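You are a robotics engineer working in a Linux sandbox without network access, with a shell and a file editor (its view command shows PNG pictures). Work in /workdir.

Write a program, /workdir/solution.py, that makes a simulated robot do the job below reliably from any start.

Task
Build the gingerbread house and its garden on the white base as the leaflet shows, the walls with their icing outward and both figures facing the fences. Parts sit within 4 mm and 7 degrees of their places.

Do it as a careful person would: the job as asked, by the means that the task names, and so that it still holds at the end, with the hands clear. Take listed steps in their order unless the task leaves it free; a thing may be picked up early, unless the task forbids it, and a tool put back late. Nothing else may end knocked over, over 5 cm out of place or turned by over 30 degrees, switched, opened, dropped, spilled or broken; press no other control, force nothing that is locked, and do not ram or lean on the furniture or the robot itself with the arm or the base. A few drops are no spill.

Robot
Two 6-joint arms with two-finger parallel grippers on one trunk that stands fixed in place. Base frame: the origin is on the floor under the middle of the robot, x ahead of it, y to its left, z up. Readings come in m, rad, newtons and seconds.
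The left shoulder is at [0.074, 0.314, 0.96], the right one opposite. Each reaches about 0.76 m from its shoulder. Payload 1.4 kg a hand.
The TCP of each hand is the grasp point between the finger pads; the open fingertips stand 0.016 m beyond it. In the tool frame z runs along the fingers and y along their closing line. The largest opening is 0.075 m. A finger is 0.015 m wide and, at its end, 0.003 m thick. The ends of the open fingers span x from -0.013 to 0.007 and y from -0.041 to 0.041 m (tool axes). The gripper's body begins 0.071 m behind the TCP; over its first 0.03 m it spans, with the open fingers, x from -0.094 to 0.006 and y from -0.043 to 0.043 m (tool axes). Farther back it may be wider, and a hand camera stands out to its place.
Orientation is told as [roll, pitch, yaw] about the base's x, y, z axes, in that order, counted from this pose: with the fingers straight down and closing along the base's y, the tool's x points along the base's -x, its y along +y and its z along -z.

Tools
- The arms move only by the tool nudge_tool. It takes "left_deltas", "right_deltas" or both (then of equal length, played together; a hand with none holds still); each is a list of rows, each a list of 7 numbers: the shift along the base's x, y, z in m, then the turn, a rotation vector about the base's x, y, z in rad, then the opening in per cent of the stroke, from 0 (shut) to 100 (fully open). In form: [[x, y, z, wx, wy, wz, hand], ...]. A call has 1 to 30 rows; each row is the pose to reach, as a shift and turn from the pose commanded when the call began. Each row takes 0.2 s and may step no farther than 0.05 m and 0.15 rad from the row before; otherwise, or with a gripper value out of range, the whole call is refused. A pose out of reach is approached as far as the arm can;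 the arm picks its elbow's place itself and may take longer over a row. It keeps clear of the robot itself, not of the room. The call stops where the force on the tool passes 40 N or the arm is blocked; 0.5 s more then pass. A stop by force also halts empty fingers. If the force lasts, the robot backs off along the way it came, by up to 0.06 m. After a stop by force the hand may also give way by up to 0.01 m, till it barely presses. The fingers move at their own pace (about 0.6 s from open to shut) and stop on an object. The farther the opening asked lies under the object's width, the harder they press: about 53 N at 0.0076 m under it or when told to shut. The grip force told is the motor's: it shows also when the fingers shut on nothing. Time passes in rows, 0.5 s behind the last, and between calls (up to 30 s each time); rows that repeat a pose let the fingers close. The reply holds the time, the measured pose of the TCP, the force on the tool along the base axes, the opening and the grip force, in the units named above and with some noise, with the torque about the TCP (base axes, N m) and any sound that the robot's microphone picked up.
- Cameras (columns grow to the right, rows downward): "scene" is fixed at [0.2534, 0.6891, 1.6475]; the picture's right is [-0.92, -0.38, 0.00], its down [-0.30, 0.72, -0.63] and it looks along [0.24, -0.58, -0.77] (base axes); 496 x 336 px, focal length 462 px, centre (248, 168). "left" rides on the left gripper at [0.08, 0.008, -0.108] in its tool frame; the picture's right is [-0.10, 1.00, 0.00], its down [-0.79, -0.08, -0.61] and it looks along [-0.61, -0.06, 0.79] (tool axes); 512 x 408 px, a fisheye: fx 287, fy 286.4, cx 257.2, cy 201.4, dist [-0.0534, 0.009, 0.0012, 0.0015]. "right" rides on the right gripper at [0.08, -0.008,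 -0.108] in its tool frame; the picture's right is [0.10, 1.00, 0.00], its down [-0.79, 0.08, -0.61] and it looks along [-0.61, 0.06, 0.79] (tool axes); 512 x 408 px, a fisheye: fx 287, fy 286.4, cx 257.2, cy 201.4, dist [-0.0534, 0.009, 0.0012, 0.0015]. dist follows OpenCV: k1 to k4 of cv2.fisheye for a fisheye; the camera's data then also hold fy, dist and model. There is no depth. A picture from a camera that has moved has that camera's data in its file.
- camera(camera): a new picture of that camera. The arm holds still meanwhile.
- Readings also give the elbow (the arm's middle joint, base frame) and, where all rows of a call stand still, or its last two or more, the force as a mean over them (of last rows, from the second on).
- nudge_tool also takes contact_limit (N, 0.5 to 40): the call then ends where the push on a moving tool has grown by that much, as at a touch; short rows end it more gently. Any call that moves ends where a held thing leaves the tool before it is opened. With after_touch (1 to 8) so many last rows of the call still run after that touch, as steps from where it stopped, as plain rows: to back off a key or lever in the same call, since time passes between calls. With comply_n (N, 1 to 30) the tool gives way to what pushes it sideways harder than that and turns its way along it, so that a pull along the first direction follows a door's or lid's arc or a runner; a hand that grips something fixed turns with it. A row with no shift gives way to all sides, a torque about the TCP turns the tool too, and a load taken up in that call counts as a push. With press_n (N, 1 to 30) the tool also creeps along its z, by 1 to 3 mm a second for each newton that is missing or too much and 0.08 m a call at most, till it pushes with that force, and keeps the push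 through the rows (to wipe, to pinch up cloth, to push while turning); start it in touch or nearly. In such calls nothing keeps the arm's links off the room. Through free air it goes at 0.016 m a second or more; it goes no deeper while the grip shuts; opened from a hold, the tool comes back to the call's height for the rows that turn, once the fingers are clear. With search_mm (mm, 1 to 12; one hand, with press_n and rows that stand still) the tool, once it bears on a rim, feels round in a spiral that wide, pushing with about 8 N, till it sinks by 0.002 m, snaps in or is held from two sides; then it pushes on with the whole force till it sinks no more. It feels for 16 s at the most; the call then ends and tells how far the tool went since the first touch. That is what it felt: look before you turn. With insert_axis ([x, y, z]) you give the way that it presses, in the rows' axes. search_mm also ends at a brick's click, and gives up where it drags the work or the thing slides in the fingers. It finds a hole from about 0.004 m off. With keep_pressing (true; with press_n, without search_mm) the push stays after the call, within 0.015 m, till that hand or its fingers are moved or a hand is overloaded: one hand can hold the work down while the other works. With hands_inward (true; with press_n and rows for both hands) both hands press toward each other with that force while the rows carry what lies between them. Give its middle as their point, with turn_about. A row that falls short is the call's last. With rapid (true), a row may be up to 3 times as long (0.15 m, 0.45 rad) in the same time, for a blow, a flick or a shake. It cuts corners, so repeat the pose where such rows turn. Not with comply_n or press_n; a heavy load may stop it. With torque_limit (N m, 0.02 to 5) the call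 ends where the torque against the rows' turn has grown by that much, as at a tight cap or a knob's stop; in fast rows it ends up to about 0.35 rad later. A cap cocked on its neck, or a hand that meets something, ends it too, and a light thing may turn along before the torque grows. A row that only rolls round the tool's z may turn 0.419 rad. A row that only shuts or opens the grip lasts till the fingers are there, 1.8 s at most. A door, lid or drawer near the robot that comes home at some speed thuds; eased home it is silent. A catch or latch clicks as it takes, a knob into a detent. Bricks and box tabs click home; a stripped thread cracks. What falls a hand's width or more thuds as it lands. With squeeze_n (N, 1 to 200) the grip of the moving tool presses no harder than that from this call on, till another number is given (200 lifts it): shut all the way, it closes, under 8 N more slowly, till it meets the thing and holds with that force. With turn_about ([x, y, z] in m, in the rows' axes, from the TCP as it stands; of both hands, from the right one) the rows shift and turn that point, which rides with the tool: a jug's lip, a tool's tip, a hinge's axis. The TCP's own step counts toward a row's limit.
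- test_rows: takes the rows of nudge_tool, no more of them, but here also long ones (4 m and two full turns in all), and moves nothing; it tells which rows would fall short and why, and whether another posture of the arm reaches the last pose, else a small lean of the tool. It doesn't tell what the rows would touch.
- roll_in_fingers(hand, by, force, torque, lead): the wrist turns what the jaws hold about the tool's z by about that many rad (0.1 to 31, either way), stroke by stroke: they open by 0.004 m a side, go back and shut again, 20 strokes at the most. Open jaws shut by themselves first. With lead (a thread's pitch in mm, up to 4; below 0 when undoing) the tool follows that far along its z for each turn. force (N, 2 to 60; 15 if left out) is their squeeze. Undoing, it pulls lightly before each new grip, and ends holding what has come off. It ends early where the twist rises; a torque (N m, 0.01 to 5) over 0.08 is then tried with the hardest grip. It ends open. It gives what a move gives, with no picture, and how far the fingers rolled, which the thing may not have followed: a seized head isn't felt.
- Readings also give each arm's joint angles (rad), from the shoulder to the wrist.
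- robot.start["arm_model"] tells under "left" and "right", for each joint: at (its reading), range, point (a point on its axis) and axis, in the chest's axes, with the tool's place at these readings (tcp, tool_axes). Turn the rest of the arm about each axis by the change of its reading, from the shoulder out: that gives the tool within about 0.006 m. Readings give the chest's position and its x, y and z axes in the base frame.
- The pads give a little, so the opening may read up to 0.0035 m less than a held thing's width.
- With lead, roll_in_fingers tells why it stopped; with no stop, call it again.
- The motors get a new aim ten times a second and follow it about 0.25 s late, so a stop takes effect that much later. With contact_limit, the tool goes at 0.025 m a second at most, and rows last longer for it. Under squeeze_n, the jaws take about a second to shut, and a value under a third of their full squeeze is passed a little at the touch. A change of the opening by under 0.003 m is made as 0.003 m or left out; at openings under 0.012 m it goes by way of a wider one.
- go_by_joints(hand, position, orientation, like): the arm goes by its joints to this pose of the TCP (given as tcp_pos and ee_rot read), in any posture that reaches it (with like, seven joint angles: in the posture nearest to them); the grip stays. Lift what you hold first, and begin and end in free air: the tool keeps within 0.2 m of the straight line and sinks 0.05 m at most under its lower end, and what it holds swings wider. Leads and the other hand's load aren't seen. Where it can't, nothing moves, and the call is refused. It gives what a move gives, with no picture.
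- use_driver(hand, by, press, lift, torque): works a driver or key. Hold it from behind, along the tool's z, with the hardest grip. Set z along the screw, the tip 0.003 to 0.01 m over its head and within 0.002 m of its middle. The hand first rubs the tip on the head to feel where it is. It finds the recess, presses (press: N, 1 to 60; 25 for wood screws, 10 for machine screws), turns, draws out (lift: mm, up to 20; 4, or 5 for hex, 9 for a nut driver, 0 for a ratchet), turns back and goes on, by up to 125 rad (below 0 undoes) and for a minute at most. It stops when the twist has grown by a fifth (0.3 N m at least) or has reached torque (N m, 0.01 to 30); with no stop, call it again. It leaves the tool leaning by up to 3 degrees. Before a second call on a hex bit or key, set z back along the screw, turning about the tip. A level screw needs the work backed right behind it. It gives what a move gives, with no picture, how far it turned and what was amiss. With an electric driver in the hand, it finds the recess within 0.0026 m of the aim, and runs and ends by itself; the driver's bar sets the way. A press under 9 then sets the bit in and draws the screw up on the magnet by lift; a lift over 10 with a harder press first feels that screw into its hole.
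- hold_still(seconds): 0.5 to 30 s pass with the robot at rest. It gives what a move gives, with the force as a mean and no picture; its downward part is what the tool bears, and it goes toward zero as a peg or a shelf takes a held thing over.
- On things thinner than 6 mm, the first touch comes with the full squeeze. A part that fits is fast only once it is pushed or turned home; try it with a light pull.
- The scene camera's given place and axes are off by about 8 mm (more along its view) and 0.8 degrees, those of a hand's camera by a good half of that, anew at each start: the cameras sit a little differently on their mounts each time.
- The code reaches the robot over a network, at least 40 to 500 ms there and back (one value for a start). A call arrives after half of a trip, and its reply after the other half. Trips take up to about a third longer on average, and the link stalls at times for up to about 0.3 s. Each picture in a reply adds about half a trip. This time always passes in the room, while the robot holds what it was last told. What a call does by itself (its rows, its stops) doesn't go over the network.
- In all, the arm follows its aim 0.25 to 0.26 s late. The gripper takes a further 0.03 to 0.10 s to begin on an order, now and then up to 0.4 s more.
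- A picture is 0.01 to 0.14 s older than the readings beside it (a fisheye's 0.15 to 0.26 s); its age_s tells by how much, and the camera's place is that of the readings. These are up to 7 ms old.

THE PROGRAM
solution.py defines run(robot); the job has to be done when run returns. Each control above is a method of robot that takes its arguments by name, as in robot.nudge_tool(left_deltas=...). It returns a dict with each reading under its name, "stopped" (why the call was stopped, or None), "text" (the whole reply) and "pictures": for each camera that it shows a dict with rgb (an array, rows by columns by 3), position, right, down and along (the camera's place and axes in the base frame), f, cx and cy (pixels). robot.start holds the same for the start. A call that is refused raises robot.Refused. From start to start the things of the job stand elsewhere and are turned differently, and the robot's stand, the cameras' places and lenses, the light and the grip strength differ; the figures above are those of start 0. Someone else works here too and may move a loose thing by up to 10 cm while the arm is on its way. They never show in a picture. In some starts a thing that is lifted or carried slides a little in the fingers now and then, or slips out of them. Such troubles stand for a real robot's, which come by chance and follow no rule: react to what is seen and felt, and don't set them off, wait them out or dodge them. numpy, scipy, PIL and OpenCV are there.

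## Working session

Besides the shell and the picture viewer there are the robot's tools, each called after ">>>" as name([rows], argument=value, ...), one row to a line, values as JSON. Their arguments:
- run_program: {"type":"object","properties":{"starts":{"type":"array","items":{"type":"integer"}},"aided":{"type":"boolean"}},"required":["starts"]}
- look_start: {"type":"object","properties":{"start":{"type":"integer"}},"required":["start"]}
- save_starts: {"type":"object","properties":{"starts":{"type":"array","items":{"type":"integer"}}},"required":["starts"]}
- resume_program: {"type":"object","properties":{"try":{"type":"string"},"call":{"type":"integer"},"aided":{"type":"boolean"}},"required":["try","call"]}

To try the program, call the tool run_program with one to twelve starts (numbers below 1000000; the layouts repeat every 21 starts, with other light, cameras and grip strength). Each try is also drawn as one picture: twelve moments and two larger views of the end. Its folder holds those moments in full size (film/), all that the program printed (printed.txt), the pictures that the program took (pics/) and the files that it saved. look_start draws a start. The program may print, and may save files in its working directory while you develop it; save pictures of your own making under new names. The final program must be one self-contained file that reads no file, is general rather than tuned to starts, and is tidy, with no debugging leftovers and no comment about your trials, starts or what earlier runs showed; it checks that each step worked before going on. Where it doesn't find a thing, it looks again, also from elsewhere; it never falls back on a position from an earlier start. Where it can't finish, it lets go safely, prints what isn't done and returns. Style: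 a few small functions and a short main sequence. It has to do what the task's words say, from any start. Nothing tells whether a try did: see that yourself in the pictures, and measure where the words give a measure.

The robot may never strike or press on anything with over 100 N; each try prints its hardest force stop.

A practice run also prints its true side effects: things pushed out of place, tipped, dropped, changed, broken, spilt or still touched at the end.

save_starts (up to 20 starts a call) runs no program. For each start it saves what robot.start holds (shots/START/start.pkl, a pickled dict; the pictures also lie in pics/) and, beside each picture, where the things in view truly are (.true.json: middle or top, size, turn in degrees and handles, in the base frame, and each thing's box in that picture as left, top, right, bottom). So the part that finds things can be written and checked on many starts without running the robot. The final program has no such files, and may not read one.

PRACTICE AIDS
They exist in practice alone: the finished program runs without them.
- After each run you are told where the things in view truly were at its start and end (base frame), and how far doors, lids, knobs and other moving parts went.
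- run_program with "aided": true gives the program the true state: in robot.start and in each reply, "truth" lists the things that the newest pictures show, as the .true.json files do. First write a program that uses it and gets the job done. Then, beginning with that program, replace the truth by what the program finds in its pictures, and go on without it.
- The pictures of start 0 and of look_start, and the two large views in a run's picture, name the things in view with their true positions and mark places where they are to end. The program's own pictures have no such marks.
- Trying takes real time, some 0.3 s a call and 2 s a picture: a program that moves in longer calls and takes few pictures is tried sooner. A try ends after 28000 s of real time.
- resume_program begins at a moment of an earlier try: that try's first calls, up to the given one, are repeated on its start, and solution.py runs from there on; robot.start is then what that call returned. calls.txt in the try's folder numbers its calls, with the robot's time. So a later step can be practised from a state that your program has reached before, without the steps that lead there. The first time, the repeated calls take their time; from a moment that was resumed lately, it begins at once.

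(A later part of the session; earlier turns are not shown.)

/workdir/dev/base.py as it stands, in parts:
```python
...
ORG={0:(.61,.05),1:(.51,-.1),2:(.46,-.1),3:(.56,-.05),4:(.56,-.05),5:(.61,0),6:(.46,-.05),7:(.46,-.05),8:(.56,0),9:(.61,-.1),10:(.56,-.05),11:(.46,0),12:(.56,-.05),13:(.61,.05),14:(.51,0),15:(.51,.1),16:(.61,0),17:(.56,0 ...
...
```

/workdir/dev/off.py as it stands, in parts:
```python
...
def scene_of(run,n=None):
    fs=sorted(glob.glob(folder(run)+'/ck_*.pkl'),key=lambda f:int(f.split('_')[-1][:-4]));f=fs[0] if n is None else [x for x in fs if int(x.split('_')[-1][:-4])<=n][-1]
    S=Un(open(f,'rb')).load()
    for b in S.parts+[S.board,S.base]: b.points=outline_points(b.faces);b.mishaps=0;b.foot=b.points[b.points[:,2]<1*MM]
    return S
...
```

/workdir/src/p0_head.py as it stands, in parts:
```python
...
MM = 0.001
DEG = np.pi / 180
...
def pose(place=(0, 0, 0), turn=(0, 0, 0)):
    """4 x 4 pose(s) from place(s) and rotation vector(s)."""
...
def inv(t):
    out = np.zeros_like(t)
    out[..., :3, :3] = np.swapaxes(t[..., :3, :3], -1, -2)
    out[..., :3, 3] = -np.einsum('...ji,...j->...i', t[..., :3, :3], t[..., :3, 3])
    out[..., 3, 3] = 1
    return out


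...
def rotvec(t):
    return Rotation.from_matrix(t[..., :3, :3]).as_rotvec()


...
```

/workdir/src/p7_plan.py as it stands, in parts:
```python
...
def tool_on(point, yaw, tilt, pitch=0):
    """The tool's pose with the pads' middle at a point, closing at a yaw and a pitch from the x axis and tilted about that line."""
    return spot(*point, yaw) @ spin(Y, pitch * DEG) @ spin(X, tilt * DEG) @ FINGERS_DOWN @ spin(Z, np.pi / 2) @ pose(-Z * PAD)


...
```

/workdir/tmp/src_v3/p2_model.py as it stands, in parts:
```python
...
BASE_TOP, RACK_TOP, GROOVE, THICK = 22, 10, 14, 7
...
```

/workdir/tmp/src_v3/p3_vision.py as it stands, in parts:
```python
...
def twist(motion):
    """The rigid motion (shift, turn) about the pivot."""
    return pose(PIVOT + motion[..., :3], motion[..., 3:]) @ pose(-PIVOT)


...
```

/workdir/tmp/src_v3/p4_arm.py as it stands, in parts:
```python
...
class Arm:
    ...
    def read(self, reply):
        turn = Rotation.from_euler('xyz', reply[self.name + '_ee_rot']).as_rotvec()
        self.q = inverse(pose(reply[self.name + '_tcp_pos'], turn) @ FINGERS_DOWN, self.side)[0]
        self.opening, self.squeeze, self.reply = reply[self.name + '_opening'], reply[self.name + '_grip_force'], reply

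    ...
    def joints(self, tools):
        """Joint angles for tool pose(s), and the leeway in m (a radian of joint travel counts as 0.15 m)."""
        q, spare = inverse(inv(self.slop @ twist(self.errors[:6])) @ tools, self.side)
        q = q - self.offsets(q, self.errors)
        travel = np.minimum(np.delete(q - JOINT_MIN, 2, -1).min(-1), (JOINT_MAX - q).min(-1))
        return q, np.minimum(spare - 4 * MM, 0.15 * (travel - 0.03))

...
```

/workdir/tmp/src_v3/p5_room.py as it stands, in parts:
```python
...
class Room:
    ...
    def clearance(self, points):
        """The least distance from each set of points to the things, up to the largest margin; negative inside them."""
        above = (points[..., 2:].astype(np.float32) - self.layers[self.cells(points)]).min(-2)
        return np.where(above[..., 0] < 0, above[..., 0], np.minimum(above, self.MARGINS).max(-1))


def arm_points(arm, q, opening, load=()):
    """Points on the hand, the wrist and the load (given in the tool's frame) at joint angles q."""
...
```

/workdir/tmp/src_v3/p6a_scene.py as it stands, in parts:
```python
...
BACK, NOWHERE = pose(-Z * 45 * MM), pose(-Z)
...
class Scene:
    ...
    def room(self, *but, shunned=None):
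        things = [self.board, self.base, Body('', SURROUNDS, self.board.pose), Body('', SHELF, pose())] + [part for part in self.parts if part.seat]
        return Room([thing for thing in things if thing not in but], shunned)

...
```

>>> run_program(starts=[210,215,219,223,226,222,225,229,218,224], aided=true)

```text
start 210: the program ran to its end; ended at 374 s after 120 calls; force stops 0; side effects: ginger gable1 is still touched; picture: runs/038_start210/film.png
truly, at the start (base frame, m): gingerbread gable middle [0.685, 0.295, 0.807], turned -90.0 degrees; gingerbread wall middle [0.575, 0.295, 0.784], turned -90.0 degrees; gingerbread roof panel middle [0.555, -0.172, 0.764], turned 96.0 degrees; gingerbread figure middle [0.46, 0.337, 0.787], turned -90.0 degrees; wafer fence middle [0.43, 0.105, 0.772], turned -90.0 degrees; gingerbread gable middle [0.63, 0.295, 0.807], turned -90.0 degrees; gingerbread wall middle [0.52, 0.295, 0.784], turned -90.0 degrees; gingerbread roof panel middle [0.72, -0.196, 0.764], turned -44.0 degrees; gingerbread figure middle [0.46, 0.253, 0.787], turned -90.0 degrees; wafer fence middle [0.43, -0.005, 0.772], turned -90.0 degrees; chocolate chimney middle [0.469, 0.076, 0.772], turned 18.0 degrees; forked tree half middle [0.43, -0.115, 0.792], turned -90.0 degrees; pointed tree half middle [0.43, -0.218, 0.799], turned -90.0 degrees; peppermint stick middle [0.5, -0.235, 0.787], turned -90.0 degrees; pastry board middle [0.57, 0.05, 0.754], turned -90.0 degrees
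truly, at the end (base frame, m): gingerbread gable middle [0.685, 0.295, 0.807], turned -90.0 degrees; gingerbread wall middle [0.575, 0.295, 0.784], turned -90.0 degrees; gingerbread roof panel middle [0.555, -0.172, 0.764], turned 96.0 degrees; gingerbread figure middle [0.46, 0.337, 0.787], turned -90.0 degrees; wafer fence middle [0.43, 0.105, 0.772], turned -90.0 degrees; gingerbread gable middle [0.628, 0.052, 0.829], turned 92.0 degrees; gingerbread wall middle [0.52, 0.295, 0.784], turned -90.0 degrees; gingerbread roof panel middle [0.72, -0.196, 0.764], turned -44.0 degrees; gingerbread figure middle [0.46, 0.253, 0.787], turned -90.0 degrees; wafer fence middle [0.43, -0.005, 0.772], turned -90.0 degrees; chocolate chimney middle [0.542, -0.245, 0.772], turned -28.0 degrees; forked tree half middle [0.43, -0.115, 0.792], turned -90.0 degrees; pointed tree half middle [0.43, -0.218, 0.799], turned -90.0 degrees; peppermint stick middle [0.5, -0.235, 0.787], turned -90.0 degrees; grooved house base middle [0.566, 0.05, 0.763], turned -89.0 degrees; pastry board middle [0.57, 0.05, 0.754], turned -90.0 degrees

start 215: the program ran to its end; ended at 125 s after 40 calls; force stops 0; side effects: none; picture: runs/038_start215/film.png
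truly, at the start (base frame, m): gingerbread gable middle [0.685, 0.245, 0.807], turned -90.0 degrees; gingerbread wall middle [0.575, 0.245, 0.784], turned -90.0 degrees; gingerbread roof panel middle [0.587, -0.248, 0.764], turned 0.0 degrees; gingerbread figure middle [0.46, 0.287, 0.787], turned -90.0 degrees; wafer fence middle [0.43, 0.055, 0.772], turned -90.0 degrees; gingerbread gable middle [0.63, 0.245, 0.807], turned -90.0 degrees; gingerbread wall middle [0.52, 0.245, 0.784], turned -90.0 degrees; gingerbread roof panel middle [0.708, -0.263, 0.764], turned 36.0 degrees; gingerbread figure middle [0.46, 0.203, 0.787], turned -90.0 degrees; wafer fence middle [0.43, -0.055, 0.772], turned -90.0 degrees; chocolate chimney middle [0.467, -0.233, 0.772], turned 101.0 degrees; forked tree half middle [0.43, -0.165, 0.792], turned -90.0 degrees; pointed tree half middle [0.43, -0.268, 0.799], turned -90.0 degrees; peppermint stick middle [0.5, -0.285, 0.787], turned -90.0 degrees
truly, at the end (base frame, m): gingerbread gable middle [0.685, 0.245, 0.807], turned -90.0 degrees; gingerbread wall middle [0.575, 0.245, 0.784], turned -90.0 degrees; gingerbread roof panel middle [0.587, -0.248, 0.764], turned 0.0 degrees; gingerbread figure middle [0.46, 0.287, 0.787], turned -90.0 degrees; wafer fence middle [0.43, 0.055, 0.772], turned -90.0 degrees; gingerbread gable middle [0.63, 0.245, 0.807], turned -90.0 degrees; gingerbread wall middle [0.52, 0.245, 0.784], turned -90.0 degrees; gingerbread roof panel middle [0.708, -0.263, 0.764], turned 36.0 degrees; gingerbread figure middle [0.46, 0.203, 0.787], turned -90.0 degrees; wafer fence middle [0.43, -0.055, 0.772], turned -90.0 degrees; chocolate chimney middle [0.467, -0.233, 0.772], turned 101.0 degrees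; forked tree half middle [0.43, -0.165, 0.792], turned -90.0 degrees; pointed tree half middle [0.43, -0.268, 0.799], turned -90.0 degrees; peppermint stick middle [0.5, -0.285, 0.787], turned -90.0 degrees

start 219: the program ran to its end; ended at 254 s after 81 calls; force stops 0; side effects: ginger gable1 is still touched; picture: runs/038_start219/film.png
truly, at the start (base frame, m): gingerbread gable middle [0.685, 0.145, 0.807], turned -90.0 degrees; gingerbread wall middle [0.575, 0.145, 0.784], turned -90.0 degrees; gingerbread roof panel middle [0.587, -0.348, 0.764], turned 0.0 degrees; gingerbread figure middle [0.46, 0.187, 0.787], turned -90.0 degrees; wafer fence middle [0.43, -0.045, 0.772], turned -90.0 degrees; gingerbread gable middle [0.63, 0.145, 0.807], turned -90.0 degrees; gingerbread wall middle [0.52, 0.145, 0.784], turned -90.0 degrees; gingerbread roof panel middle [0.703, -0.354, 0.764], turned 151.0 degrees; gingerbread figure middle [0.46, 0.103, 0.787], turned -90.0 degrees; wafer fence middle [0.43, -0.155, 0.772], turned -90.0 degrees; chocolate chimney middle [0.518, -0.346, 0.772], turned -15.0 degrees; forked tree half middle [0.43, -0.265, 0.792], turned -90.0 degrees; pointed tree half middle [0.43, -0.368, 0.799], turned -90.0 degrees; peppermint stick middle [0.5, -0.385, 0.787], turned -90.0 degrees; pastry board middle [0.57, -0.1, 0.754], turned -90.0 degrees; grooved house base middle [0.61, -0.1, 0.763], turned -90.0 degrees
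truly, at the end (base frame, m): gingerbread gable middle [0.685, 0.145, 0.807], turned -90.0 degrees; gingerbread wall middle [0.575, 0.145, 0.784], turned -90.0 degrees; gingerbread roof panel middle [0.587, -0.348, 0.764], turned 0.0 degrees; gingerbread figure middle [0.46, 0.187, 0.787], turned -90.0 degrees; wafer fence middle [0.43, -0.045, 0.772], turned -90.0 degrees; gingerbread gable middle [0.551, -0.097, 0.837], turned -88.0 degrees; gingerbread wall middle [0.52, 0.145, 0.784], turned -90.0 degrees; gingerbread roof panel middle [0.703, -0.354, 0.764], turned 151.0 degrees; gingerbread figure middle [0.46, 0.103, 0.787], turned -90.0 degrees; wafer fence middle [0.43, -0.155, 0.772], turned -90.0 degrees; chocolate chimney middle [0.518, -0.346, 0.772], turned -15.0 degrees; forked tree half middle [0.43, -0.265, 0.792], turned -90.0 degrees; pointed tree half middle [0.43, -0.368, 0.799], turned -90.0 degrees; peppermint stick middle [0.5, -0.385, 0.787], turned -90.0 degrees; grooved house base middle [0.567, -0.098, 0.763], turned -89.0 degrees; pastry board middle [0.57, -0.1, 0.754], turned -90.0 degrees

start 223: the program ran to its end; ended at 131 s after 42 calls; force stops 0; side effects: none; picture: runs/038_start223/film.png
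truly, at the start (base frame, m): gingerbread gable middle [0.685, 0.295, 0.807], turned -90.0 degrees; gingerbread wall middle [0.575, 0.295, 0.784], turned -90.0 degrees; gingerbread roof panel middle [0.587, -0.198, 0.764], turned 0.0 degrees; gingerbread figure middle [0.46, 0.337, 0.787], turned -90.0 degrees; wafer fence middle [0.43, 0.105, 0.772], turned -90.0 degrees; gingerbread gable middle [0.63, 0.295, 0.807], turned -90.0 degrees; gingerbread wall middle [0.52, 0.295, 0.784], turned -90.0 degrees; gingerbread roof panel middle [0.732, -0.195, 0.764], turned 61.0 degrees; gingerbread figure middle [0.46, 0.253, 0.787], turned -90.0 degrees; wafer fence middle [0.43, -0.005, 0.772], turned -90.0 degrees; chocolate chimney middle [0.498, -0.158, 0.772], turned -90.0 degrees; forked tree half middle [0.43, -0.115, 0.792], turned -90.0 degrees; pointed tree half middle [0.43, -0.218, 0.799], turned -90.0 degrees; peppermint stick middle [0.5, -0.235, 0.787], turned -90.0 degrees
truly, at the end (base frame, m): gingerbread gable middle [0.685, 0.295, 0.807], turned -90.0 degrees; gingerbread wall middle [0.575, 0.295, 0.784], turned -90.0 degrees; gingerbread roof panel middle [0.587, -0.198, 0.764], turned 0.0 degrees; gingerbread figure middle [0.46, 0.337, 0.787], turned -90.0 degrees; wafer fence middle [0.43, 0.105, 0.772], turned -90.0 degrees; gingerbread gable middle [0.63, 0.295, 0.807], turned -90.0 degrees; gingerbread wall middle [0.52, 0.295, 0.784], turned -90.0 degrees; gingerbread roof panel middle [0.732, -0.195, 0.764], turned 61.0 degrees; gingerbread figure middle [0.46, 0.253, 0.787], turned -90.0 degrees; wafer fence middle [0.43, -0.005, 0.772], turned -90.0 degrees; chocolate chimney middle [0.498, -0.158, 0.772], turned -90.0 degrees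; forked tree half middle [0.43, -0.115, 0.792], turned -90.0 degrees; pointed tree half middle [0.43, -0.218, 0.799], turned -90.0 degrees; peppermint stick middle [0.5, -0.235, 0.787], turned -90.0 degrees

start 226: the program ran to its end; ended at 419 s after 161 calls; force stops 0; side effects: ginger gable1 is still touched; picture: runs/038_start226/film.png
truly, at the start (base frame, m): gingerbread gable middle [0.685, 0.245, 0.807], turned -90.0 degrees; gingerbread wall middle [0.575, 0.245, 0.784], turned -90.0 degrees; gingerbread roof panel middle [0.587, -0.248, 0.764], turned 0.0 degrees; gingerbread figure middle [0.46, 0.287, 0.787], turned -90.0 degrees; wafer fence middle [0.43, 0.055, 0.772], turned -90.0 degrees; gingerbread gable middle [0.63, 0.245, 0.807], turned -90.0 degrees; gingerbread wall middle [0.52, 0.245, 0.784], turned -90.0 degrees; gingerbread roof panel middle [0.757, -0.237, 0.763], turned -9.0 degrees; gingerbread figure middle [0.46, 0.203, 0.787], turned -90.0 degrees; wafer fence middle [0.43, -0.055, 0.772], turned -90.0 degrees; chocolate chimney middle [0.483, -0.199, 0.772], turned 79.0 degrees; forked tree half middle [0.43, -0.165, 0.792], turned -90.0 degrees; pointed tree half middle [0.43, -0.268, 0.799], turned -90.0 degrees; peppermint stick middle [0.5, -0.285, 0.787], turned -90.0 degrees
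truly, at the end (base frame, m): gingerbread gable middle [0.685, 0.245, 0.807], turned -90.0 degrees; gingerbread wall middle [0.569, 0.245, 0.784], turned -90.0 degrees; gingerbread roof panel middle [0.587, -0.248, 0.764], turned 0.0 degrees; gingerbread figure middle [0.46, 0.287, 0.787], turned -90.0 degrees; wafer fence middle [0.426, 0.055, 0.772], turned -90.0 degrees; gingerbread gable middle [0.535, 0.0, 0.837], turned 95.0 degrees; gingerbread wall middle [0.52, 0.245, 0.784], turned -90.0 degrees; gingerbread roof panel middle [0.757, -0.237, 0.763], turned -9.0 degrees; gingerbread figure middle [0.46, 0.203, 0.787], turned -90.0 degrees; wafer fence middle [0.43, -0.055, 0.772], turned -90.0 degrees; chocolate chimney middle [0.463, -0.133, 0.772], turned 90.0 degrees; forked tree half middle [0.43, -0.165, 0.792], turned -90.0 degrees; pointed tree half middle [0.43, -0.268, 0.799], turned -90.0 degrees; peppermint stick middle [0.5, -0.285, 0.787], turned -90.0 degrees; grooved house base middle [0.576, 0.003, 0.763], turned -85.0 degrees; pastry board middle [0.57, 0.0, 0.754], turned -90.0 degrees

start 222: the program ran to its end; ended at 296 s after 101 calls; force stops 0; side effects: ginger gable1 is still touched; picture: runs/038_start222/film.png
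truly, at the start (base frame, m): gingerbread gable middle [0.635, 0.195, 0.807], turned -90.0 degrees; gingerbread wall middle [0.525, 0.195, 0.784], turned -90.0 degrees; gingerbread roof panel middle [0.537, -0.298, 0.764], turned 0.0 degrees; gingerbread figure middle [0.41, 0.237, 0.787], turned -90.0 degrees; wafer fence middle [0.38, 0.005, 0.772], turned -90.0 degrees; gingerbread gable middle [0.58, 0.195, 0.807], turned -90.0 degrees; gingerbread wall middle [0.47, 0.195, 0.784], turned -90.0 degrees; gingerbread roof panel middle [0.695, -0.353, 0.764], turned -94.0 degrees; gingerbread figure middle [0.41, 0.153, 0.787], turned -90.0 degrees; wafer fence middle [0.38, -0.105, 0.772], turned -90.0 degrees; chocolate chimney middle [0.734, -0.185, 0.753], turned -97.0 degrees; forked tree half middle [0.38, -0.215, 0.792], turned -90.0 degrees; pointed tree half middle [0.38, -0.318, 0.799], turned -90.0 degrees; peppermint stick middle [0.45, -0.335, 0.787], turned -90.0 degrees
truly, at the end (base frame, m): gingerbread gable middle [0.635, 0.195, 0.807], turned -90.0 degrees; gingerbread wall middle [0.525, 0.195, 0.784], turned -90.0 degrees; gingerbread roof panel middle [0.537, -0.298, 0.764], turned 0.0 degrees; gingerbread figure middle [0.41, 0.237, 0.787], turned -90.0 degrees; wafer fence middle [0.38, 0.005, 0.772], turned -90.0 degrees; gingerbread gable middle [0.497, -0.045, 0.834], turned 89.0 degrees; gingerbread wall middle [0.47, 0.195, 0.784], turned -90.0 degrees; gingerbread roof panel middle [0.695, -0.353, 0.764], turned -94.0 degrees; gingerbread figure middle [0.41, 0.153, 0.787], turned -90.0 degrees; wafer fence middle [0.38, -0.105, 0.772], turned -90.0 degrees; chocolate chimney middle [0.734, -0.185, 0.753], turned -97.0 degrees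; forked tree half middle [0.38, -0.215, 0.792], turned -90.0 degrees; pointed tree half middle [0.38, -0.318, 0.799], turned -90.0 degrees; grooved house base middle [0.517, -0.047, 0.763], turned -92.0 degrees; pastry board middle [0.52, -0.05, 0.754], turned -90.0 degrees; gingerbread house leaflet middle [0.909, -0.037, 0.873], turned -106.0 degrees

start 225: the program ran to its end; ended at 221 s after 69 calls; force stops 0; side effects: ginger gable1 is still touched; picture: runs/038_start225/film.png
truly, at the start (base frame, m): gingerbread gable middle [0.585, 0.345, 0.807], turned -90.0 degrees; gingerbread wall middle [0.475, 0.345, 0.784], turned -90.0 degrees; gingerbread roof panel middle [0.487, -0.148, 0.764], turned 0.0 degrees; gingerbread figure middle [0.36, 0.387, 0.787], turned -90.0 degrees; wafer fence middle [0.33, 0.155, 0.772], turned -90.0 degrees; gingerbread gable middle [0.53, 0.345, 0.807], turned -90.0 degrees; gingerbread wall middle [0.42, 0.345, 0.784], turned -90.0 degrees; gingerbread roof panel middle [0.597, -0.148, 0.764], turned 0.0 degrees; gingerbread figure middle [0.36, 0.303, 0.787], turned -90.0 degrees; wafer fence middle [0.33, 0.045, 0.772], turned -90.0 degrees; chocolate chimney middle [0.685, -0.091, 0.753], turned -63.0 degrees; forked tree half middle [0.33, -0.065, 0.792], turned -90.0 degrees; pointed tree half middle [0.33, -0.168, 0.799], turned -90.0 degrees; peppermint stick middle [0.4, -0.185, 0.787], turned -90.0 degrees; pastry board middle [0.47, 0.1, 0.754], turned -90.0 degrees; grooved house base middle [0.51, 0.1, 0.763], turned -90.0 degrees
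truly, at the end (base frame, m): gingerbread gable middle [0.585, 0.345, 0.807], turned -90.0 degrees; gingerbread wall middle [0.475, 0.345, 0.784], turned -90.0 degrees; gingerbread roof panel middle [0.487, -0.148, 0.764], turned 0.0 degrees; gingerbread figure middle [0.36, 0.387, 0.787], turned -90.0 degrees; wafer fence middle [0.33, 0.155, 0.772], turned -90.0 degrees; gingerbread gable middle [0.584, 0.099, 0.833], turned 90.0 degrees; gingerbread wall middle [0.42, 0.345, 0.784], turned -90.0 degrees; gingerbread roof panel middle [0.597, -0.148, 0.764], turned 0.0 degrees; gingerbread figure middle [0.36, 0.303, 0.787], turned -90.0 degrees; wafer fence middle [0.33, 0.045, 0.772], turned -90.0 degrees; chocolate chimney middle [0.685, -0.091, 0.753], turned -63.0 degrees; forked tree half middle [0.33, -0.065, 0.792], turned -90.0 degrees; pointed tree half middle [0.33, -0.168, 0.799], turned -90.0 degrees; peppermint stick middle [0.4, -0.185, 0.787], turned -90.0 degrees; grooved house base middle [0.51, 0.1, 0.763], turned -90.0 degrees; pastry board middle [0.47, 0.1, 0.754], turned -90.0 degrees

start 229: the program ran to its end; ended at 195 s after 62 calls; force stops 0; side effects: ginger gable1 is still touched; picture: runs/038_start229/film.png
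truly, at the start (base frame, m): gingerbread gable middle [0.585, 0.145, 0.807], turned -90.0 degrees; gingerbread wall middle [0.475, 0.145, 0.784], turned -90.0 degrees; gingerbread roof panel middle [0.487, -0.348, 0.764], turned 0.0 degrees; gingerbread figure middle [0.36, 0.187, 0.787], turned -90.0 degrees; wafer fence middle [0.33, -0.045, 0.772], turned -90.0 degrees; gingerbread gable middle [0.53, 0.145, 0.807], turned -90.0 degrees; gingerbread wall middle [0.42, 0.145, 0.784], turned -90.0 degrees; gingerbread roof panel middle [0.597, -0.348, 0.764], turned 0.0 degrees; gingerbread figure middle [0.36, 0.103, 0.787], turned -90.0 degrees; wafer fence middle [0.33, -0.155, 0.772], turned -90.0 degrees; chocolate chimney middle [0.369, -0.425, 0.772], turned -156.0 degrees; forked tree half middle [0.33, -0.265, 0.792], turned -90.0 degrees; pointed tree half middle [0.33, -0.368, 0.799], turned -90.0 degrees; peppermint stick middle [0.4, -0.385, 0.787], turned -90.0 degrees; pastry board middle [0.47, -0.1, 0.754], turned -90.0 degrees; grooved house base middle [0.51, -0.1, 0.763], turned -90.0 degrees
truly, at the end (base frame, m): gingerbread gable middle [0.585, 0.145, 0.807], turned -90.0 degrees; gingerbread wall middle [0.475, 0.145, 0.784], turned -90.0 degrees; gingerbread roof panel middle [0.487, -0.348, 0.764], turned 0.0 degrees; gingerbread figure middle [0.36, 0.187, 0.787], turned -90.0 degrees; wafer fence middle [0.33, -0.045, 0.772], turned -90.0 degrees; gingerbread gable middle [0.527, 0.144, 0.823], turned 91.0 degrees; gingerbread wall middle [0.42, 0.145, 0.784], turned -90.0 degrees; gingerbread roof panel middle [0.597, -0.348, 0.764], turned 0.0 degrees; gingerbread figure middle [0.36, 0.103, 0.787], turned -90.0 degrees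; wafer fence middle [0.33, -0.155, 0.772], turned -90.0 degrees; chocolate chimney middle [0.369, -0.425, 0.772], turned -156.0 degrees; forked tree half middle [0.33, -0.265, 0.792], turned -90.0 degrees; pointed tree half middle [0.33, -0.368, 0.799], turned -90.0 degrees; peppermint stick middle [0.4, -0.385, 0.787], turned -90.0 degrees; pastry board middle [0.47, -0.1, 0.754], turned -90.0 degrees; grooved house base middle [0.51, -0.1, 0.763], turned -90.0 degrees

start 218: the program ran to its end; ended at 268 s after 98 calls; force stops 0; side effects: ginger gable1 is still touched; picture: runs/038_start218/film.png
truly, at the start (base frame, m): gingerbread gable middle [0.635, 0.245, 0.807], turned -90.0 degrees; gingerbread wall middle [0.525, 0.245, 0.784], turned -90.0 degrees; gingerbread roof panel middle [0.537, -0.248, 0.764], turned 0.0 degrees; gingerbread figure middle [0.41, 0.287, 0.787], turned -90.0 degrees; wafer fence middle [0.38, 0.055, 0.772], turned -90.0 degrees; gingerbread gable middle [0.58, 0.245, 0.807], turned -90.0 degrees; gingerbread wall middle [0.47, 0.245, 0.784], turned -90.0 degrees; gingerbread roof panel middle [0.681, -0.204, 0.764], turned -90.0 degrees; gingerbread figure middle [0.41, 0.203, 0.787], turned -90.0 degrees; wafer fence middle [0.38, -0.055, 0.772], turned -90.0 degrees; chocolate chimney middle [0.461, -0.322, 0.772], turned -165.0 degrees; forked tree half middle [0.38, -0.165, 0.792], turned -90.0 degrees; pointed tree half middle [0.38, -0.268, 0.799], turned -90.0 degrees; peppermint stick middle [0.45, -0.285, 0.787], turned -90.0 degrees; pastry board middle [0.52, 0.0, 0.754], turned -90.0 degrees; grooved house base middle [0.56, 0.0, 0.763], turned -90.0 degrees
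truly, at the end (base frame, m): gingerbread gable middle [0.635, 0.245, 0.807], turned -90.0 degrees; gingerbread wall middle [0.525, 0.245, 0.784], turned -90.0 degrees; gingerbread roof panel middle [0.537, -0.248, 0.764], turned 0.0 degrees; gingerbread figure middle [0.41, 0.287, 0.787], turned -90.0 degrees; wafer fence middle [0.38, 0.055, 0.772], turned -90.0 degrees; gingerbread gable middle [0.589, 0.001, 0.836], turned 92.0 degrees; gingerbread wall middle [0.47, 0.245, 0.784], turned -90.0 degrees; gingerbread roof panel middle [0.681, -0.204, 0.764], turned -90.0 degrees; gingerbread figure middle [0.41, 0.203, 0.787], turned -90.0 degrees; wafer fence middle [0.38, -0.055, 0.772], turned -90.0 degrees; chocolate chimney middle [0.461, -0.322, 0.772], turned -165.0 degrees; forked tree half middle [0.38, -0.165, 0.792], turned -90.0 degrees; pointed tree half middle [0.38, -0.268, 0.799], turned -90.0 degrees; peppermint stick middle [0.45, -0.285, 0.787], turned -90.0 degrees; grooved house base middle [0.518, 0.0, 0.763], turned -89.0 degrees; pastry board middle [0.52, 0.0, 0.754], turned -90.0 degrees

start 224: the program ran to its end; ended at 226 s after 79 calls; force stops 0; side effects: ginger gable1 is still touched; picture: runs/038_start224/film.png
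truly, at the start (base frame, m): gingerbread gable middle [0.585, 0.245, 0.807], turned -90.0 degrees; gingerbread wall middle [0.475, 0.245, 0.784], turned -90.0 degrees; gingerbread roof panel middle [0.487, -0.248, 0.764], turned 0.0 degrees; gingerbread figure middle [0.36, 0.287, 0.787], turned -90.0 degrees; wafer fence middle [0.33, 0.055, 0.772], turned -90.0 degrees; gingerbread gable middle [0.53, 0.245, 0.807], turned -90.0 degrees; gingerbread wall middle [0.42, 0.245, 0.784], turned -90.0 degrees; gingerbread roof panel middle [0.615, -0.237, 0.764], turned 2.0 degrees; gingerbread figure middle [0.36, 0.203, 0.787], turned -90.0 degrees; wafer fence middle [0.33, -0.055, 0.772], turned -90.0 degrees; chocolate chimney middle [0.367, -0.185, 0.772], turned -74.0 degrees; forked tree half middle [0.33, -0.165, 0.792], turned -90.0 degrees; pointed tree half middle [0.33, -0.268, 0.799], turned -90.0 degrees; peppermint stick middle [0.4, -0.285, 0.787], turned -90.0 degrees; pastry board middle [0.47, 0.0, 0.754], turned -90.0 degrees; grooved house base middle [0.51, 0.0, 0.763], turned -90.0 degrees
truly, at the end (base frame, m): gingerbread gable middle [0.585, 0.245, 0.807], turned -90.0 degrees; gingerbread wall middle [0.475, 0.245, 0.784], turned -90.0 degrees; gingerbread roof panel middle [0.487, -0.248, 0.764], turned 0.0 degrees; gingerbread figure middle [0.36, 0.287, 0.787], turned -90.0 degrees; wafer fence middle [0.33, 0.055, 0.772], turned -90.0 degrees; gingerbread gable middle [0.584, 0.0, 0.837], turned 90.0 degrees; gingerbread wall middle [0.42, 0.245, 0.784], turned -90.0 degrees; gingerbread roof panel middle [0.615, -0.237, 0.764], turned 2.0 degrees; gingerbread figure middle [0.36, 0.203, 0.787], turned -90.0 degrees; wafer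 fence middle [0.33, -0.055, 0.772], turned -90.0 degrees; chocolate chimney middle [0.367, -0.185, 0.772], turned -74.0 degrees; forked tree half middle [0.33, -0.165, 0.792], turned -90.0 degrees; peppermint stick middle [0.4, -0.285, 0.787], turned -90.0 degrees; grooved house base middle [0.51, 0.0, 0.763], turned -90.0 degrees; pastry board middle [0.47, 0.0, 0.754], turned -90.0 degrees; gingerbread house leaflet middle [0.853, 0.039, 0.873], turned -107.0 degrees
```

```bash
cd /workdir; python3 dev/sum.py 038; tail -12 runs/038_start224/out.txt | cut -c1-160
```

```text
== 038_start210 layout 0 legs 1 hovers 3  near real 368 cpu 63 clock 304
    gable TypeError: can't multiply sequence by non-int of type 'numpy.bool'
== 038_start215 layout 5 legs 0 hovers 0  end real 164 cpu 31 clock 124
     [39] NOT DONE the base is out of reach
== 038_start218 layout 8 legs 0 hovers 2  near real 238 cpu 44 clock 202
    gable TypeError: can't multiply sequence by non-int of type 'numpy.bool'
== 038_start219 layout 9 legs 0 hovers 2  near real 201 cpu 31 clock 180
    gable TypeError: can't multiply sequence by non-int of type 'numpy.bool'
== 038_start222 layout 12 legs 0 hovers 2  near real 275 cpu 58 clock 217
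    gable TypeError: can't multiply sequence by non-int of type 'numpy.bool'
== 038_start223 layout 13 legs 0 hovers 0  end real 148 cpu 25 clock 131
     [40] NOT DONE the base is out of reach
== 038_start224 layout 14 legs 0 hovers 6  near real 131 cpu 28 clock 117
    gable TypeError: can't multiply sequence by non-int of type 'numpy.bool'
== 038_start225 layout 15 legs 0 hovers 1  near real 196 cpu 42 clock 146
    gable TypeError: can't multiply sequence by non-int of type 'numpy.bool'
== 038_start226 layout 16 legs 1 hovers 12  put real 463 cpu 70 clock 390
    gable [147] MISHAP the gable does not go into its place
    gable [147] hovers 10
    gable TypeError: can't multiply sequence by non-int of type 'numpy.bool'
== 038_start229 layout 19 legs 0 hovers 2  near real 159 cpu 31 clock 113
    gable TypeError: can't multiply sequence by non-int of type 'numpy.bool'
  File "solution.py", line 1419, in put
    if not any(fitting.hover(attempt) and all(map(fitting.sink, seat.catches)) for attempt in range(10)):
           ~~~^^^^^^^^^^^^^^^^^^^^^^^^^^^^^^^^^^^^^^^^^^^^^^^^^^^^^^^^^^^^^^^^^^^^^^^^^^^^^^^^^^^^^^^^^^
  File "solution.py", line 1419, in <genexpr>
    if not any(fitting.hover(attempt) and all(map(fitting.sink, seat.catches)) for attempt in range(10)):
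                                          ~~~^^^^^^^^^^^^^^^^^^^^^^^^^^^^^^^^^
  File "solution.py", line 1368, in sink
    toe_in = [(10 * side, 0)] * (abs(self.stance.lean) > 8 * DEG)
             ~~~~~~~~~~~~~~~~~^~~~~~~~~~~~~~~~~~~~~~~~~~~~~~~~~~~
TypeError: can't multiply sequence by non-int of type 'numpy.bool'

[79] END real 277 cpu 47
```

```bash
cd /workdir; for s in 226 219 222; do echo == $s; grep -E 'ledge|pull|  base|pinch' runs/038_start$s/out.txt | cut -c1-120 | head -14; done; echo; grep -v 'look \[' runs/038_start226/out.txt | sed -n '/near real/,$p' | cut -c1-150 | head -60
```

```text
== 226
[60]   ledge [-1.2  1.8 -5.1] [-0.4 -0.5  0.1] 
[64]   ledge [-1.2 -0.1 -0.5] [0.1 0.2 0.1] 
[65]   pinch 28.1 > 15.9 mm 35.8 N 1.0 s  
[65]   pull 50.0 [-2.6, 1.0, -0.4] [0. 0. 0.] [0. 0. 0.] 
[66]   pull 48.7 [7.8, -2.3, -1.4] [-0.4 -1.3 -0.4] [-1.7 -1.1  0.2] 
[67]   pull 46.5 [9.5, -2.5, -2.4] [-0.2 -3.5 -0.4] [-4.1 -1.7  0.3] 
[68]   pull 41.0 [9.7, -2.1, -2.6] [-0.9 -9.  -0.5] [-6.4 -1.8  0.5] 
[69]   pull 26.9 [9.4, -1.6, -2.7] [ -1.5 -23.   -0.7] [-7.  -1.7  0.1] 
[70]   pull 16.6 [11.7, -2.0, -2.9] [ -2.5 -33.4  -0.7] [-7.6 -1.8  0.1] 
[71]   pull 11.2 [12.5, -2.8, -4.5] [ -4.6 -38.7  -1. ] [-9.5 -2.5 -0.2] 
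[73]   pull -24.3 [6.6, -4.9, -1.6] [ -8.  -74.2  -3.9] [-5.  -1.2  1. ] 
[78]   base [-63.8   2.1  -0. ] [0.  0.  2.9] 
[90]   pinch 34.0 > 7.0 mm 4.9 N 1.0 s  
== 219
[48]   ledge [-0.1 -1.4 -2.8] [ 0.2 -0.4  0.1] 
[49]   pinch 28.0 > 15.7 mm 32.5 N 1.3 s  
[49]   pull 50.0 [3.5, 1.4, 0.9] [-0.  0.  0.] [0. 0. 0.] 
[50]   pull 48.5 [6.6, 0.8, -0.1] [-1.1  1.5 -0.2] [ 1.8 -1.  -0.4] 
[51]   pull 46.1 [9.4, 2.8, -2.3] [-1.3  3.9  0. ] [ 4.2 -1.6 -0.8] 
[52]   pull 40.1 [11.6, 1.9, -2.7] [-1.3  9.9 -0.2] [ 6.2 -1.6 -1.3] 
[53]   pull 26.9 [7.6, 0.2, -2.0] [-1.4 23.1 -0.3] [ 6.5 -1.1 -1.6] 
[54]   pull 12.8 [9.1, 0.4, -2.5] [-1.6 37.2 -0.6] [ 6.5 -1.  -1.7] 
[55]   pull 1.5 [8.1, 1.6, -3.2] [-2.1 48.5 -0.6] [ 6.4 -0.8 -1.8] 
[60]   base [-43.2   1.9  -0. ] [0. 0. 1.] 
[69]   pinch 31.1 > 6.6 mm 4.6 N 1.3 s  
== 222
[64]   ledge [ 1.7 -0.3 -1.3] [-0.1  0.1 -0.1] 
[65]   pinch 28.1 > 16.0 mm 30.9 N 1.3 s  
[65]   pull 50.0 [4.6, 3.1, -0.6] [0. 0. 0.] [0. 0. 0.] 
[66]   pull 48.2 [7.0, 1.2, 0.5] [-0.2  1.8  0.1] [ 1.6 -0.9 -0.1] 
[67]   pull 46.4 [9.0, 1.7, -1.1] [-0.7  3.6  0.8] [ 4.2 -1.3  0.1] 
[68]   pull 39.7 [12.1, 3.9, -1.8] [-2.3 10.3  0.3] [ 6.1 -1.6  0.7] 
[69]   pull 26.5 [7.9, 0.4, -1.3] [-4.1 23.5  0.2] [ 6.6 -1.7  1. ] 
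[70]   pull 10.9 [7.3, 2.4, -2.1] [-5.5 39.1 -0.1] [ 6.7 -1.9  1.3] 
[71]   pull 0.9 [11.0, 2.6, -4.7] [-6.5 49.1 -0.7] [ 6.6 -2.   1.3] 
[76]   base [-43.5   3.8   0. ] [ 0.   0.  -1.6] 
[86]   pinch 32.0 > 6.6 mm 4.9 N 1.1 s  

[78] CHECKPOINT near real 239 cpu 42 clock 200
[78] gable [ 0.  0. 80.] l c11.4 tilt 39 camdn lean -18/15 open 34/36 to [84.  0.]
[83]   rest 0.59 [ 0.7 -0.9 -0.5] [ 0.1 -0.1 -0.3] | est-true [-19.5   3.9  -0.5] yaw 1.9 tilt 0/0
[85]   cage [-3.5  5.  -2.7] [ 1.6  0.2 -0.2] 
[86]   cage [-3.   4.1 -3. ] [ 1.5  0.5 -0.6] 
[87]   cage [-3.1  4.9 -1.1] [ 1.2  0.4 -0.8] 
[88]   cage [0.3 9.4 4.1] [ 0.8  0.3 -0.4] 
[90]   pinch 34.0 > 7.0 mm 4.9 N 1.0 s  
[91]   lifted 6.7 mm 3.6 N  
[96]   hold 0.19 0.61 3.4 N [-0.6  5.  -9.5] [3.5 0.3 0. ] | est-true [-8.2  3.8 -0.5] yaw 2.2 tilt 13/13
[96]   stance 3.4 > 4.4 lean 18
[101]   hold 0.63 3.1 N [ -0.4   5.  -10. ] [ 3.5  0.3 -0.1] | est-true [-8.9  3.2 -1.3] yaw 2.1 tilt 16/16
[101]   hover [13.2 -4.  16.8] [-1.1 -1.8 -1.1] 
[106]   hold 0.53 3.7 N [ -0.5   5.1 -10.3] [ 3.4  0.3 -0.1] | est-true [-8.3  4.2 -1.5] yaw 2.2 tilt 17/17
[106]   hover [ 7.7 -3.8 15.7] [-1.2 -1.2 -0.3] 
[111]   hold 0.55 3.7 N [ -0.1   3.7 -10.1] [ 2.6  0.1 -0.2] | est-true [-8.6  3.9 -2.1] yaw 1.6 tilt 17/16
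[111]   hover [ 5.8 -7.1 13.1] [-1.7 -1.5  0.3] 
[116]   hold 0.54 3.7 N [-0.5  2.9 -9.7] [ 2.3  0.3 -0.1] | est-true [-7.9  4.5 -1.9] yaw 1.7 tilt 18/18
[116]   hover [ 2.2 -3.6 12.6] [-0.8 -0.3  0.1] 
[121]   hold 0.57 3.7 N [-0.1  3.  -9.7] [ 2.3  0.1 -0.2] | est-true [-7.9  3.7 -1.7] yaw 2.4 tilt 17/17
[121]   hover [ 4.9 -5.5 12.5] [-0.7 -1.3 -0.4] 
[126]   hold 0.61 3.5 N [ 0.4  2.4 -9.3] [ 2.1 -0.2 -0.3] | est-true [-8.5  3.9 -1.6] yaw 1.7 tilt 17/17
[126]   hover [ 3.4 -3.2 22.7] [-0.5 -0.9 -0.1] 
[131]   hold 0.62 3.6 N [ 0.4  2.5 -9.5] [ 2.1 -0.1 -0.4] | est-true [-8.8  4.3 -2.2] yaw 1.5 tilt 17/17
[131]   hover [ 6.7 -4.4 14.1] [-0.9 -1.1 -0.1] 
[136]   hold 0.56 3.1 N [ 0.4  1.5 -9.5] [ 1.7 -0.1 -0.5] | est-true [-8.5  3.4 -1.7] yaw 1.7 tilt 17/17
[136]   hover [ 4.3 -2.7 12.6] [-0.9 -0.9 -0. ] 
[141]   hold 0.57 3.4 N [ 0.5  1.8 -9.6] [ 1.7 -0.1 -0.6] | est-true [-8.8  3.9 -1.7] yaw 1.7 tilt 17/17
[141]   hover [ 6.9 -4.  12.5] [-0.7 -1.2 -0.1] 
[146]   hold 0.57 3.5 N [-0.3  1.1 -9.3] [ 1.4  0.4 -0.4] | est-true [-9.1  4.1 -2.1] yaw 1.8 tilt 18/18
[146]   hover [ 3.2 -3.4 21.5] [-0.6  0.   0. ] 
[147] MISHAP the gable does not go into its place
[147] CHECKPOINT put real 463 cpu 70 clock 390
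[147] gable [-0.  1. 89.] l c8.6 tilt 38 camdn lean 0/0 open 26/26 to [-14.   0.]
[151]   hold 0.69 3.4 N [-0.5  2.8 -9.4] [ 2.1  0.6 -0.2] | est-true [-8.3  1.3 -1.3] yaw 1.7 tilt 1/1
[151]   stance 0.0 > 0.2 lean 0.0
[156]   hold 0.65 3.7 N [-0.8  2.  -8.7] [ 2.1  0.6 -0.1] | est-true [-9.4  0.3 -1.7] yaw 2.1 tilt 0/1
[156]   hover [ 1.6 -4.4 20.3] [-0.3 -0.2  0.3] 
[161]   hold 0.59 3.6 N [-0.8  2.  -9. ] [ 2.   0.5 -0. ] | est-true [-8.5  0.9 -1.9] yaw 1.8 tilt 0/1
[161]   hover [ 1.3 -0.8 20.1] [-0.3 -0.4 -0.1] 
[161] Traceback (most recent call last):
  File "solution.py", line 1676, in run
    built[bring(S,[p for p in S.parts if p.name==kind and p not in built],goals)]=goals
          ~~~~~^^^^^^^^^^^^^^^^^^^^^^^^^^^^^^^^^^^^^^^^^^^^^^^^^^^^^^^^^^^^^^^^^
  File "solution.py", line 1547, in bring
    put(scene, leg.arm, leg.target)
    ~~~^^^^^^^^^^^^^^^^^^^^^^^^^^^^
  File "solution.py", line 1419, in put
    if not any(fitting.hover(attempt) and all(map(fitting.sink, seat.catches)) for attempt in range(10)):
           ~~~^^^^^^^^^^^^^^^^^^^^^^^^^^^^^^^^^^^^^^^^^^^^^^^^^^^^^^^^^^^^^^^^^^^^^^^^^^^^^^^^^^^^^^^^^^
  File "solution.py", line 1419, in <genexpr>
    if not any(fitting.hover(attempt) and all(map(fitting.sink, seat.catches)) for attempt in range(10)):
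                                          ~~~^^^^^^^^^^^^^^^^^^^^^^^^^^^^^^^^^
  File "solution.py", line 1368, in sink
    toe_in = [(10 * side, 0)] * (abs(self.stance.lean) > 8 * DEG)
             ~~~~~~~~~~~~~~~~~^~~~~~~~~~~~~~~~~~~~~~~~~~~~~~~~~~~
TypeError: can't multiply sequence by non-int of type 'numpy.bool'

[161] END real 502 cpu 77
```

```bash
cd /workdir; grep -v 'look \[' runs/038_start224/out.txt | sed -n '/near real/,$p' | cut -c1-150 | head -24; for s in 210 218 219 222 225 229; do grep -E 'hover|stance|^\[[0-9]+\] gable' runs/038_start$s/out.txt | grep -v 'any(' | cut -c1-110; done
```

```text
[39] CHECKPOINT near real 131 cpu 28 clock 117
[39] gable [ 0.  0. 80.] l c5.0 tilt 29 camup lean -3/6 open 26/28 to [84.  0.]
[45]   rest 0.53 [0.4 0.2 0. ] [-0.   0.4 -0.1] | est-true [ 5.2 -1.6  0. ] yaw 0.4 tilt 0/0
[47]   cage [ 0.4  0.5 -2.5] [-0.2 -0.  -0.1] 
[48]   cage [ 0.4 -1.1  1. ] [-0.   0.1 -0. ] 
[50]   pinch 26.9 > 6.6 mm 4.6 N 1.0 s  
[51]   lifted 6.6 mm 4.5 N  
[56]   hold 0.74 0.76 3.9 N [-0.5 -2.5  5.1] [-0.1  1.  -0.4] | est-true [ 8.6 -0.2 -0.6] yaw 0.2 tilt 6/5
[56]   stance 1.1 > 1.5 lean 9
[60]   hold 0.67 4.0 N [-0.8 -1.7  5. ] [ 0.   1.1 -0.5] | est-true [ 8.5 -1.2 -0.6] yaw 0.5 tilt 9/8
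[60]   hover [ 0.4 -2.3 18. ] [ 0.  -0.2  0.1] 
[65]   hold 0.64 4.1 N [-1.2 -2.3  5. ] [-0.1  1.3 -0.6] | est-true [ 8.6 -0.6 -1.1] yaw 0.4 tilt 9/8
[65]   hover [ 2.  -0.8 16.5] [-0.2 -0.  -0.1] 
[70]   hold 0.72 4.6 N [-1.3 -2.6  4.4] [-0.   1.3 -0.5] | est-true [ 9.9 -0.4 -1.1] yaw 0.8 tilt 9/8
[70]   hover [-1.5 -2.7 18.6] [0.  0.3 0.2] 
[73]   hold 0.63 3.7 N [-1.1 -3.1  3.3] [-0.3  1.2 -0.1] | est-true [10.3 -0.4 -1.2] yaw 0.8 tilt 9/8
[73]   hover [ 1.8 -2.3 15.4] [-0.3 -0.4  0.2] 
[76]   hold 0.70 4.2 N [-1.2 -2.4  5.5] [-0.3  1.4 -0.2] | est-true [ 8.6 -0.8 -1. ] yaw 0.6 tilt 9/8
[76]   hover [ 2.4 -0.7 19.6] [-0.2 -0.2  0.1] 
[79]   hold 0.71 3.9 N [-1.3 -2.2  5.6] [-0.1  1.3 -0.4] | est-true [ 9.1 -0.7 -0.8] yaw 0.4 tilt 9/8
[79]   hover [ 0.6 -0.4 21.8] [ 0.   0.1 -0.2] 
[79] Traceback (most recent call last):
  File "solution.py", line 1676, in run
    built[bring(S,[p for p in S.parts if p.name==kind and p not in built],goals)]=goals
[66]   stance 1.5 > 0.5 lean 0
[70]   hover [ 1.4 -0.8  5.6] [-5.6  0.2 -0.1] 
[73]   hover [-0.  -0.6  5.4] [-0.7 -0.2 -0.1] 
[99] gable [ 0.  0. 80.] l c11.8 tilt 20 camup lean -15/18 open 33/41 to [84.  0.]
[116]   stance 5.2 > 6.2 lean 21
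[120]   hover [ 1.  -0.9 16.1] [-0.1 -0.2 -0.2] 
    toe_in = [(10 * side, 0)] * (abs(self.stance.lean) > 8 * DEG)
[75] gable [  0. -30.  70.] l c8.5 tilt 20 camup lean -12/12 open 27/30 to [84.  0.]
[90]   stance 2.7 > 2.4 lean 12
[95]   hover [-0.3 -2.1 13. ] [-0.3 -0.3  0.2] 
[98]   hover [ 0.5  0.  21.3] [-0.1  0.3 -0.2] 
    toe_in = [(10 * side, 0)] * (abs(self.stance.lean) > 8 * DEG)
[60] gable [  0. -30.  70.] l c17.6 tilt 59 camdn lean -9/-3 open 31/26 to [-14.   0.]
[74]   stance 0.4 > 0.4 lean -3
[78]   hover [-0.3  3.  16.9] [ 0.7 -0.1  0.3] 
[81]   hover [ 0.4  0.5 23. ] [ 0.1 -0.3 -0.1] 
    toe_in = [(10 * side, 0)] * (abs(self.stance.lean) > 8 * DEG)
[76] gable [ 0.  0. 80.] l c10.1 tilt 29 camdn lean -12/6 open 32/28 to [-14.   0.]
[92]   stance 0.8 > 0.9 lean 6
[97]   hover [-0.7  1.9 19.7] [ 1.5 -0.1  0. ] 
[101]   hover [-0.2 -0.3 18.4] [ 0.3 -0.   0.1] 
    toe_in = [(10 * side, 0)] * (abs(self.stance.lean) > 8 * DEG)
[48] gable [ 0.  0. 80.] l c4.7 tilt 29 camup lean 0/9 open 27/29 to [84.  0.]
[64]   stance 1.4 > 1.6 lean 9
[69]   hover [ 1.   0.8 17.6] [-0.1 -0.1 -0.4] 
    toe_in = [(10 * side, 0)] * (abs(self.stance.lean) > 8 * DEG)
[40] gable [ 0.  0. 80.] l c8.1 tilt  9 camdn lean 0/0 open 27/27 to [ 20. 245.]
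[55]   stance 0.2 > 0.4 lean 3
[59]   hover [-0.5  1.7 16.5] [ 0.6  0.4 -0.1] 
[62]   hover [-0.6  1.5 16. ] [ 0.4  0.1 -0. ] 
    toe_in = [(10 * side, 0)] * (abs(self.stance.lean) > 8 * DEG)
```

```bash
cd /workdir; cat > tmp/f3.py <<'E'
exec(open('/workdir/dev/off.py').read())
for run in('038_215','038_223','038_219','038_218'):
    S=scene_of(run,45);scene=S;base, room, inward = scene.base, scene.room(scene.base), -scene.board.pose[:3, 0]
    print(run,S.board.pose[:3,3]*1e3,(inv(S.board.pose)@base.pose)[:3,3]*1e3)
    P=[(y,yaw,tilt) for y in (30, -30) for yaw in (0, 180) for tilt in range(-20, 21, 5)]
    holds = np.array([tool_on((-105.5, y, BASE_TOP), yaw, tilt) for y,yaw,tilt in P])
    for arm in scene.arms:
        q, leeway = arm.joints(np.array([base.pose @ holds, base.pose @ holds @ BACK, pose(inward * .05) @ base.pose @ holds]))
        clear = room.clearance(arm_points(arm, q, 21 * MM))
        k=np.argsort(-np.minimum(leeway.min(0),clear.min(0)))[:2]
        for i in k: print('  ',arm.name,P[i],leeway[:,i]*1e3,clear[:,i]*1e3)
E
python3 tmp/f3.py
```

```text
038_215 [607.7  -8.6 752. ] [ 0.4 -0.5 -0. ]
   left (30, 0, -20) [18.8 18.1 62.7] [13.2 24.   2. ]
   left (30, 0, -15) [ 8.1  6.  51. ] [13.6 24.   2. ]
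   right (-30, 180, -10) [ 7.2  3.7 48.9] [14. 24.  2.]
   right (-30, 180, -20) [29.4 28.9 73.1] [13.2 24.   2. ]
038_223 [614.5  58.4 752. ] [ 0.3 -0.5 -0. ]
   left (30, 0, -20) [ 54.8  52.2 100.3] [13.2 24.   2. ]
   left (30, 0, -15) [45.6 41.9 90.1] [13.6 24.   2. ]
   right (-30, 0, 20) [ 5.6 10.1 -1.8] [13.4 24.  -1.9]
   right (-30, 0, 15) [ 3.8  7.1 -3.7] [13.7 24.   0. ]
038_219 [623.7 -98.2 752. ] [ 0.5 -0.1  0. ]
   left (30, 0, -20) [-21.3 -19.   18. ] [11.2 24.   2. ]
   left (30, 180, 20) [-19.4 -15.3 -27.7] [13.4 24.  -1.9]
   right (30, 0, 20) [20.1 25.4 14.5] [13.4 24.   3.4]
   right (30, 180, -15) [42.4 39.1 86.4] [13.6 24.   2.9]
038_218 [552.5  -1.1 752. ] [-0.5 -0.8 -0. ]
   left (30, 0, -20) [ 64.6  63.7 107.2] [13.2 24.   2. ]
   left (30, 0, -15) [53.  50.6 94.6] [13.6 24.   2. ]
   right (30, 180, -20) [48.6 49.6 87.4] [13.2 24.   2.2]
   right (30, 180, -15) [34.7 33.7 72.4] [13.6 24.   2. ]
```

```bash
cd /workdir; cat > tmp/f4.py <<'E'
exec(open('/workdir/dev/off.py').read())
for d in sorted(glob.glob('runs/03[68]_*')):
    s=int(d.split('start')[1]);S=scene_of(d[5:8]+'_%d'%s)
    print(s,(S.board.pose[:2,3]-ORG[s%21])*1e3,'%.1f'%(rotvec(S.board.pose)[2]/DEG),[((inv(twist(a.errors[:6]))@S.board.pose)[:2,3]-ORG[s%21]).round(3)*1e3 for a in S.arms])
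E
python3 tmp/f4.py | sed 's/array//g'
```

```text
210 [-0.9 11.8] 0.7 [([ 4., -4.]), ([14., -0.])]
211 [-0.2  2.9] -1.9 [([-17.,  -4.]), ([-5., -8.])]
213 [6.5 4. ] 0.0 [([4., 0.]), ([-11.,   5.])]
215 [-1.8 -8.4] -0.9 [([13., -2.]), ([0., 7.])]
217 [ 1.2 -6.9] 0.4 [([-25.,  -1.]), ([10.,  1.])]
218 [-6.9 -0.5] -0.5 [([9., 1.]), ([-7., -2.])]
219 [14.1  2. ] 2.6 [([ 6., 10.]), ([-13.,  10.])]
223 [4.7 8.5] 2.7 [([-3.,  6.]), ([ 8., 13.])]
224 [ 7.4 -1.3] 0.5 [([-10.,   1.]), ([-13.,   3.])]
229 [ -9.3 -19.8] -1.7 [([-7.,  4.]), ([8., 3.])]
210 [-0.8 11.9] 0.7 [([ 4., -4.]), ([13., -1.])]
215 [-2.3 -8.6] -0.8 [([13., -1.]), ([-2.,  6.])]
218 [-7.5 -1.1] -0.5 [([9., 1.]), ([-7., -1.])]
219 [13.7  1.8] 2.6 [([ 5., 10.]), ([-12.,  11.])]
222 [-1.5  4.5] -1.1 [([13., -5.]), ([-7.,  1.])]
223 [4.5 8.4] 2.7 [([-3.,  5.]), ([ 7., 13.])]
224 [ 6.9 -2. ] 0.5 [([-10.,   1.]), ([-13.,   3.])]
225 [-3.9 -0.1] 0.1 [([ 9., -2.]), ([9., 8.])]
226 [-10.4   4.3] 2.2 [([-1.,  7.]), ([ 4., 12.])]
229 [-10. -20.] -1.7 [([-8.,  4.]), ([8., 3.])]
```

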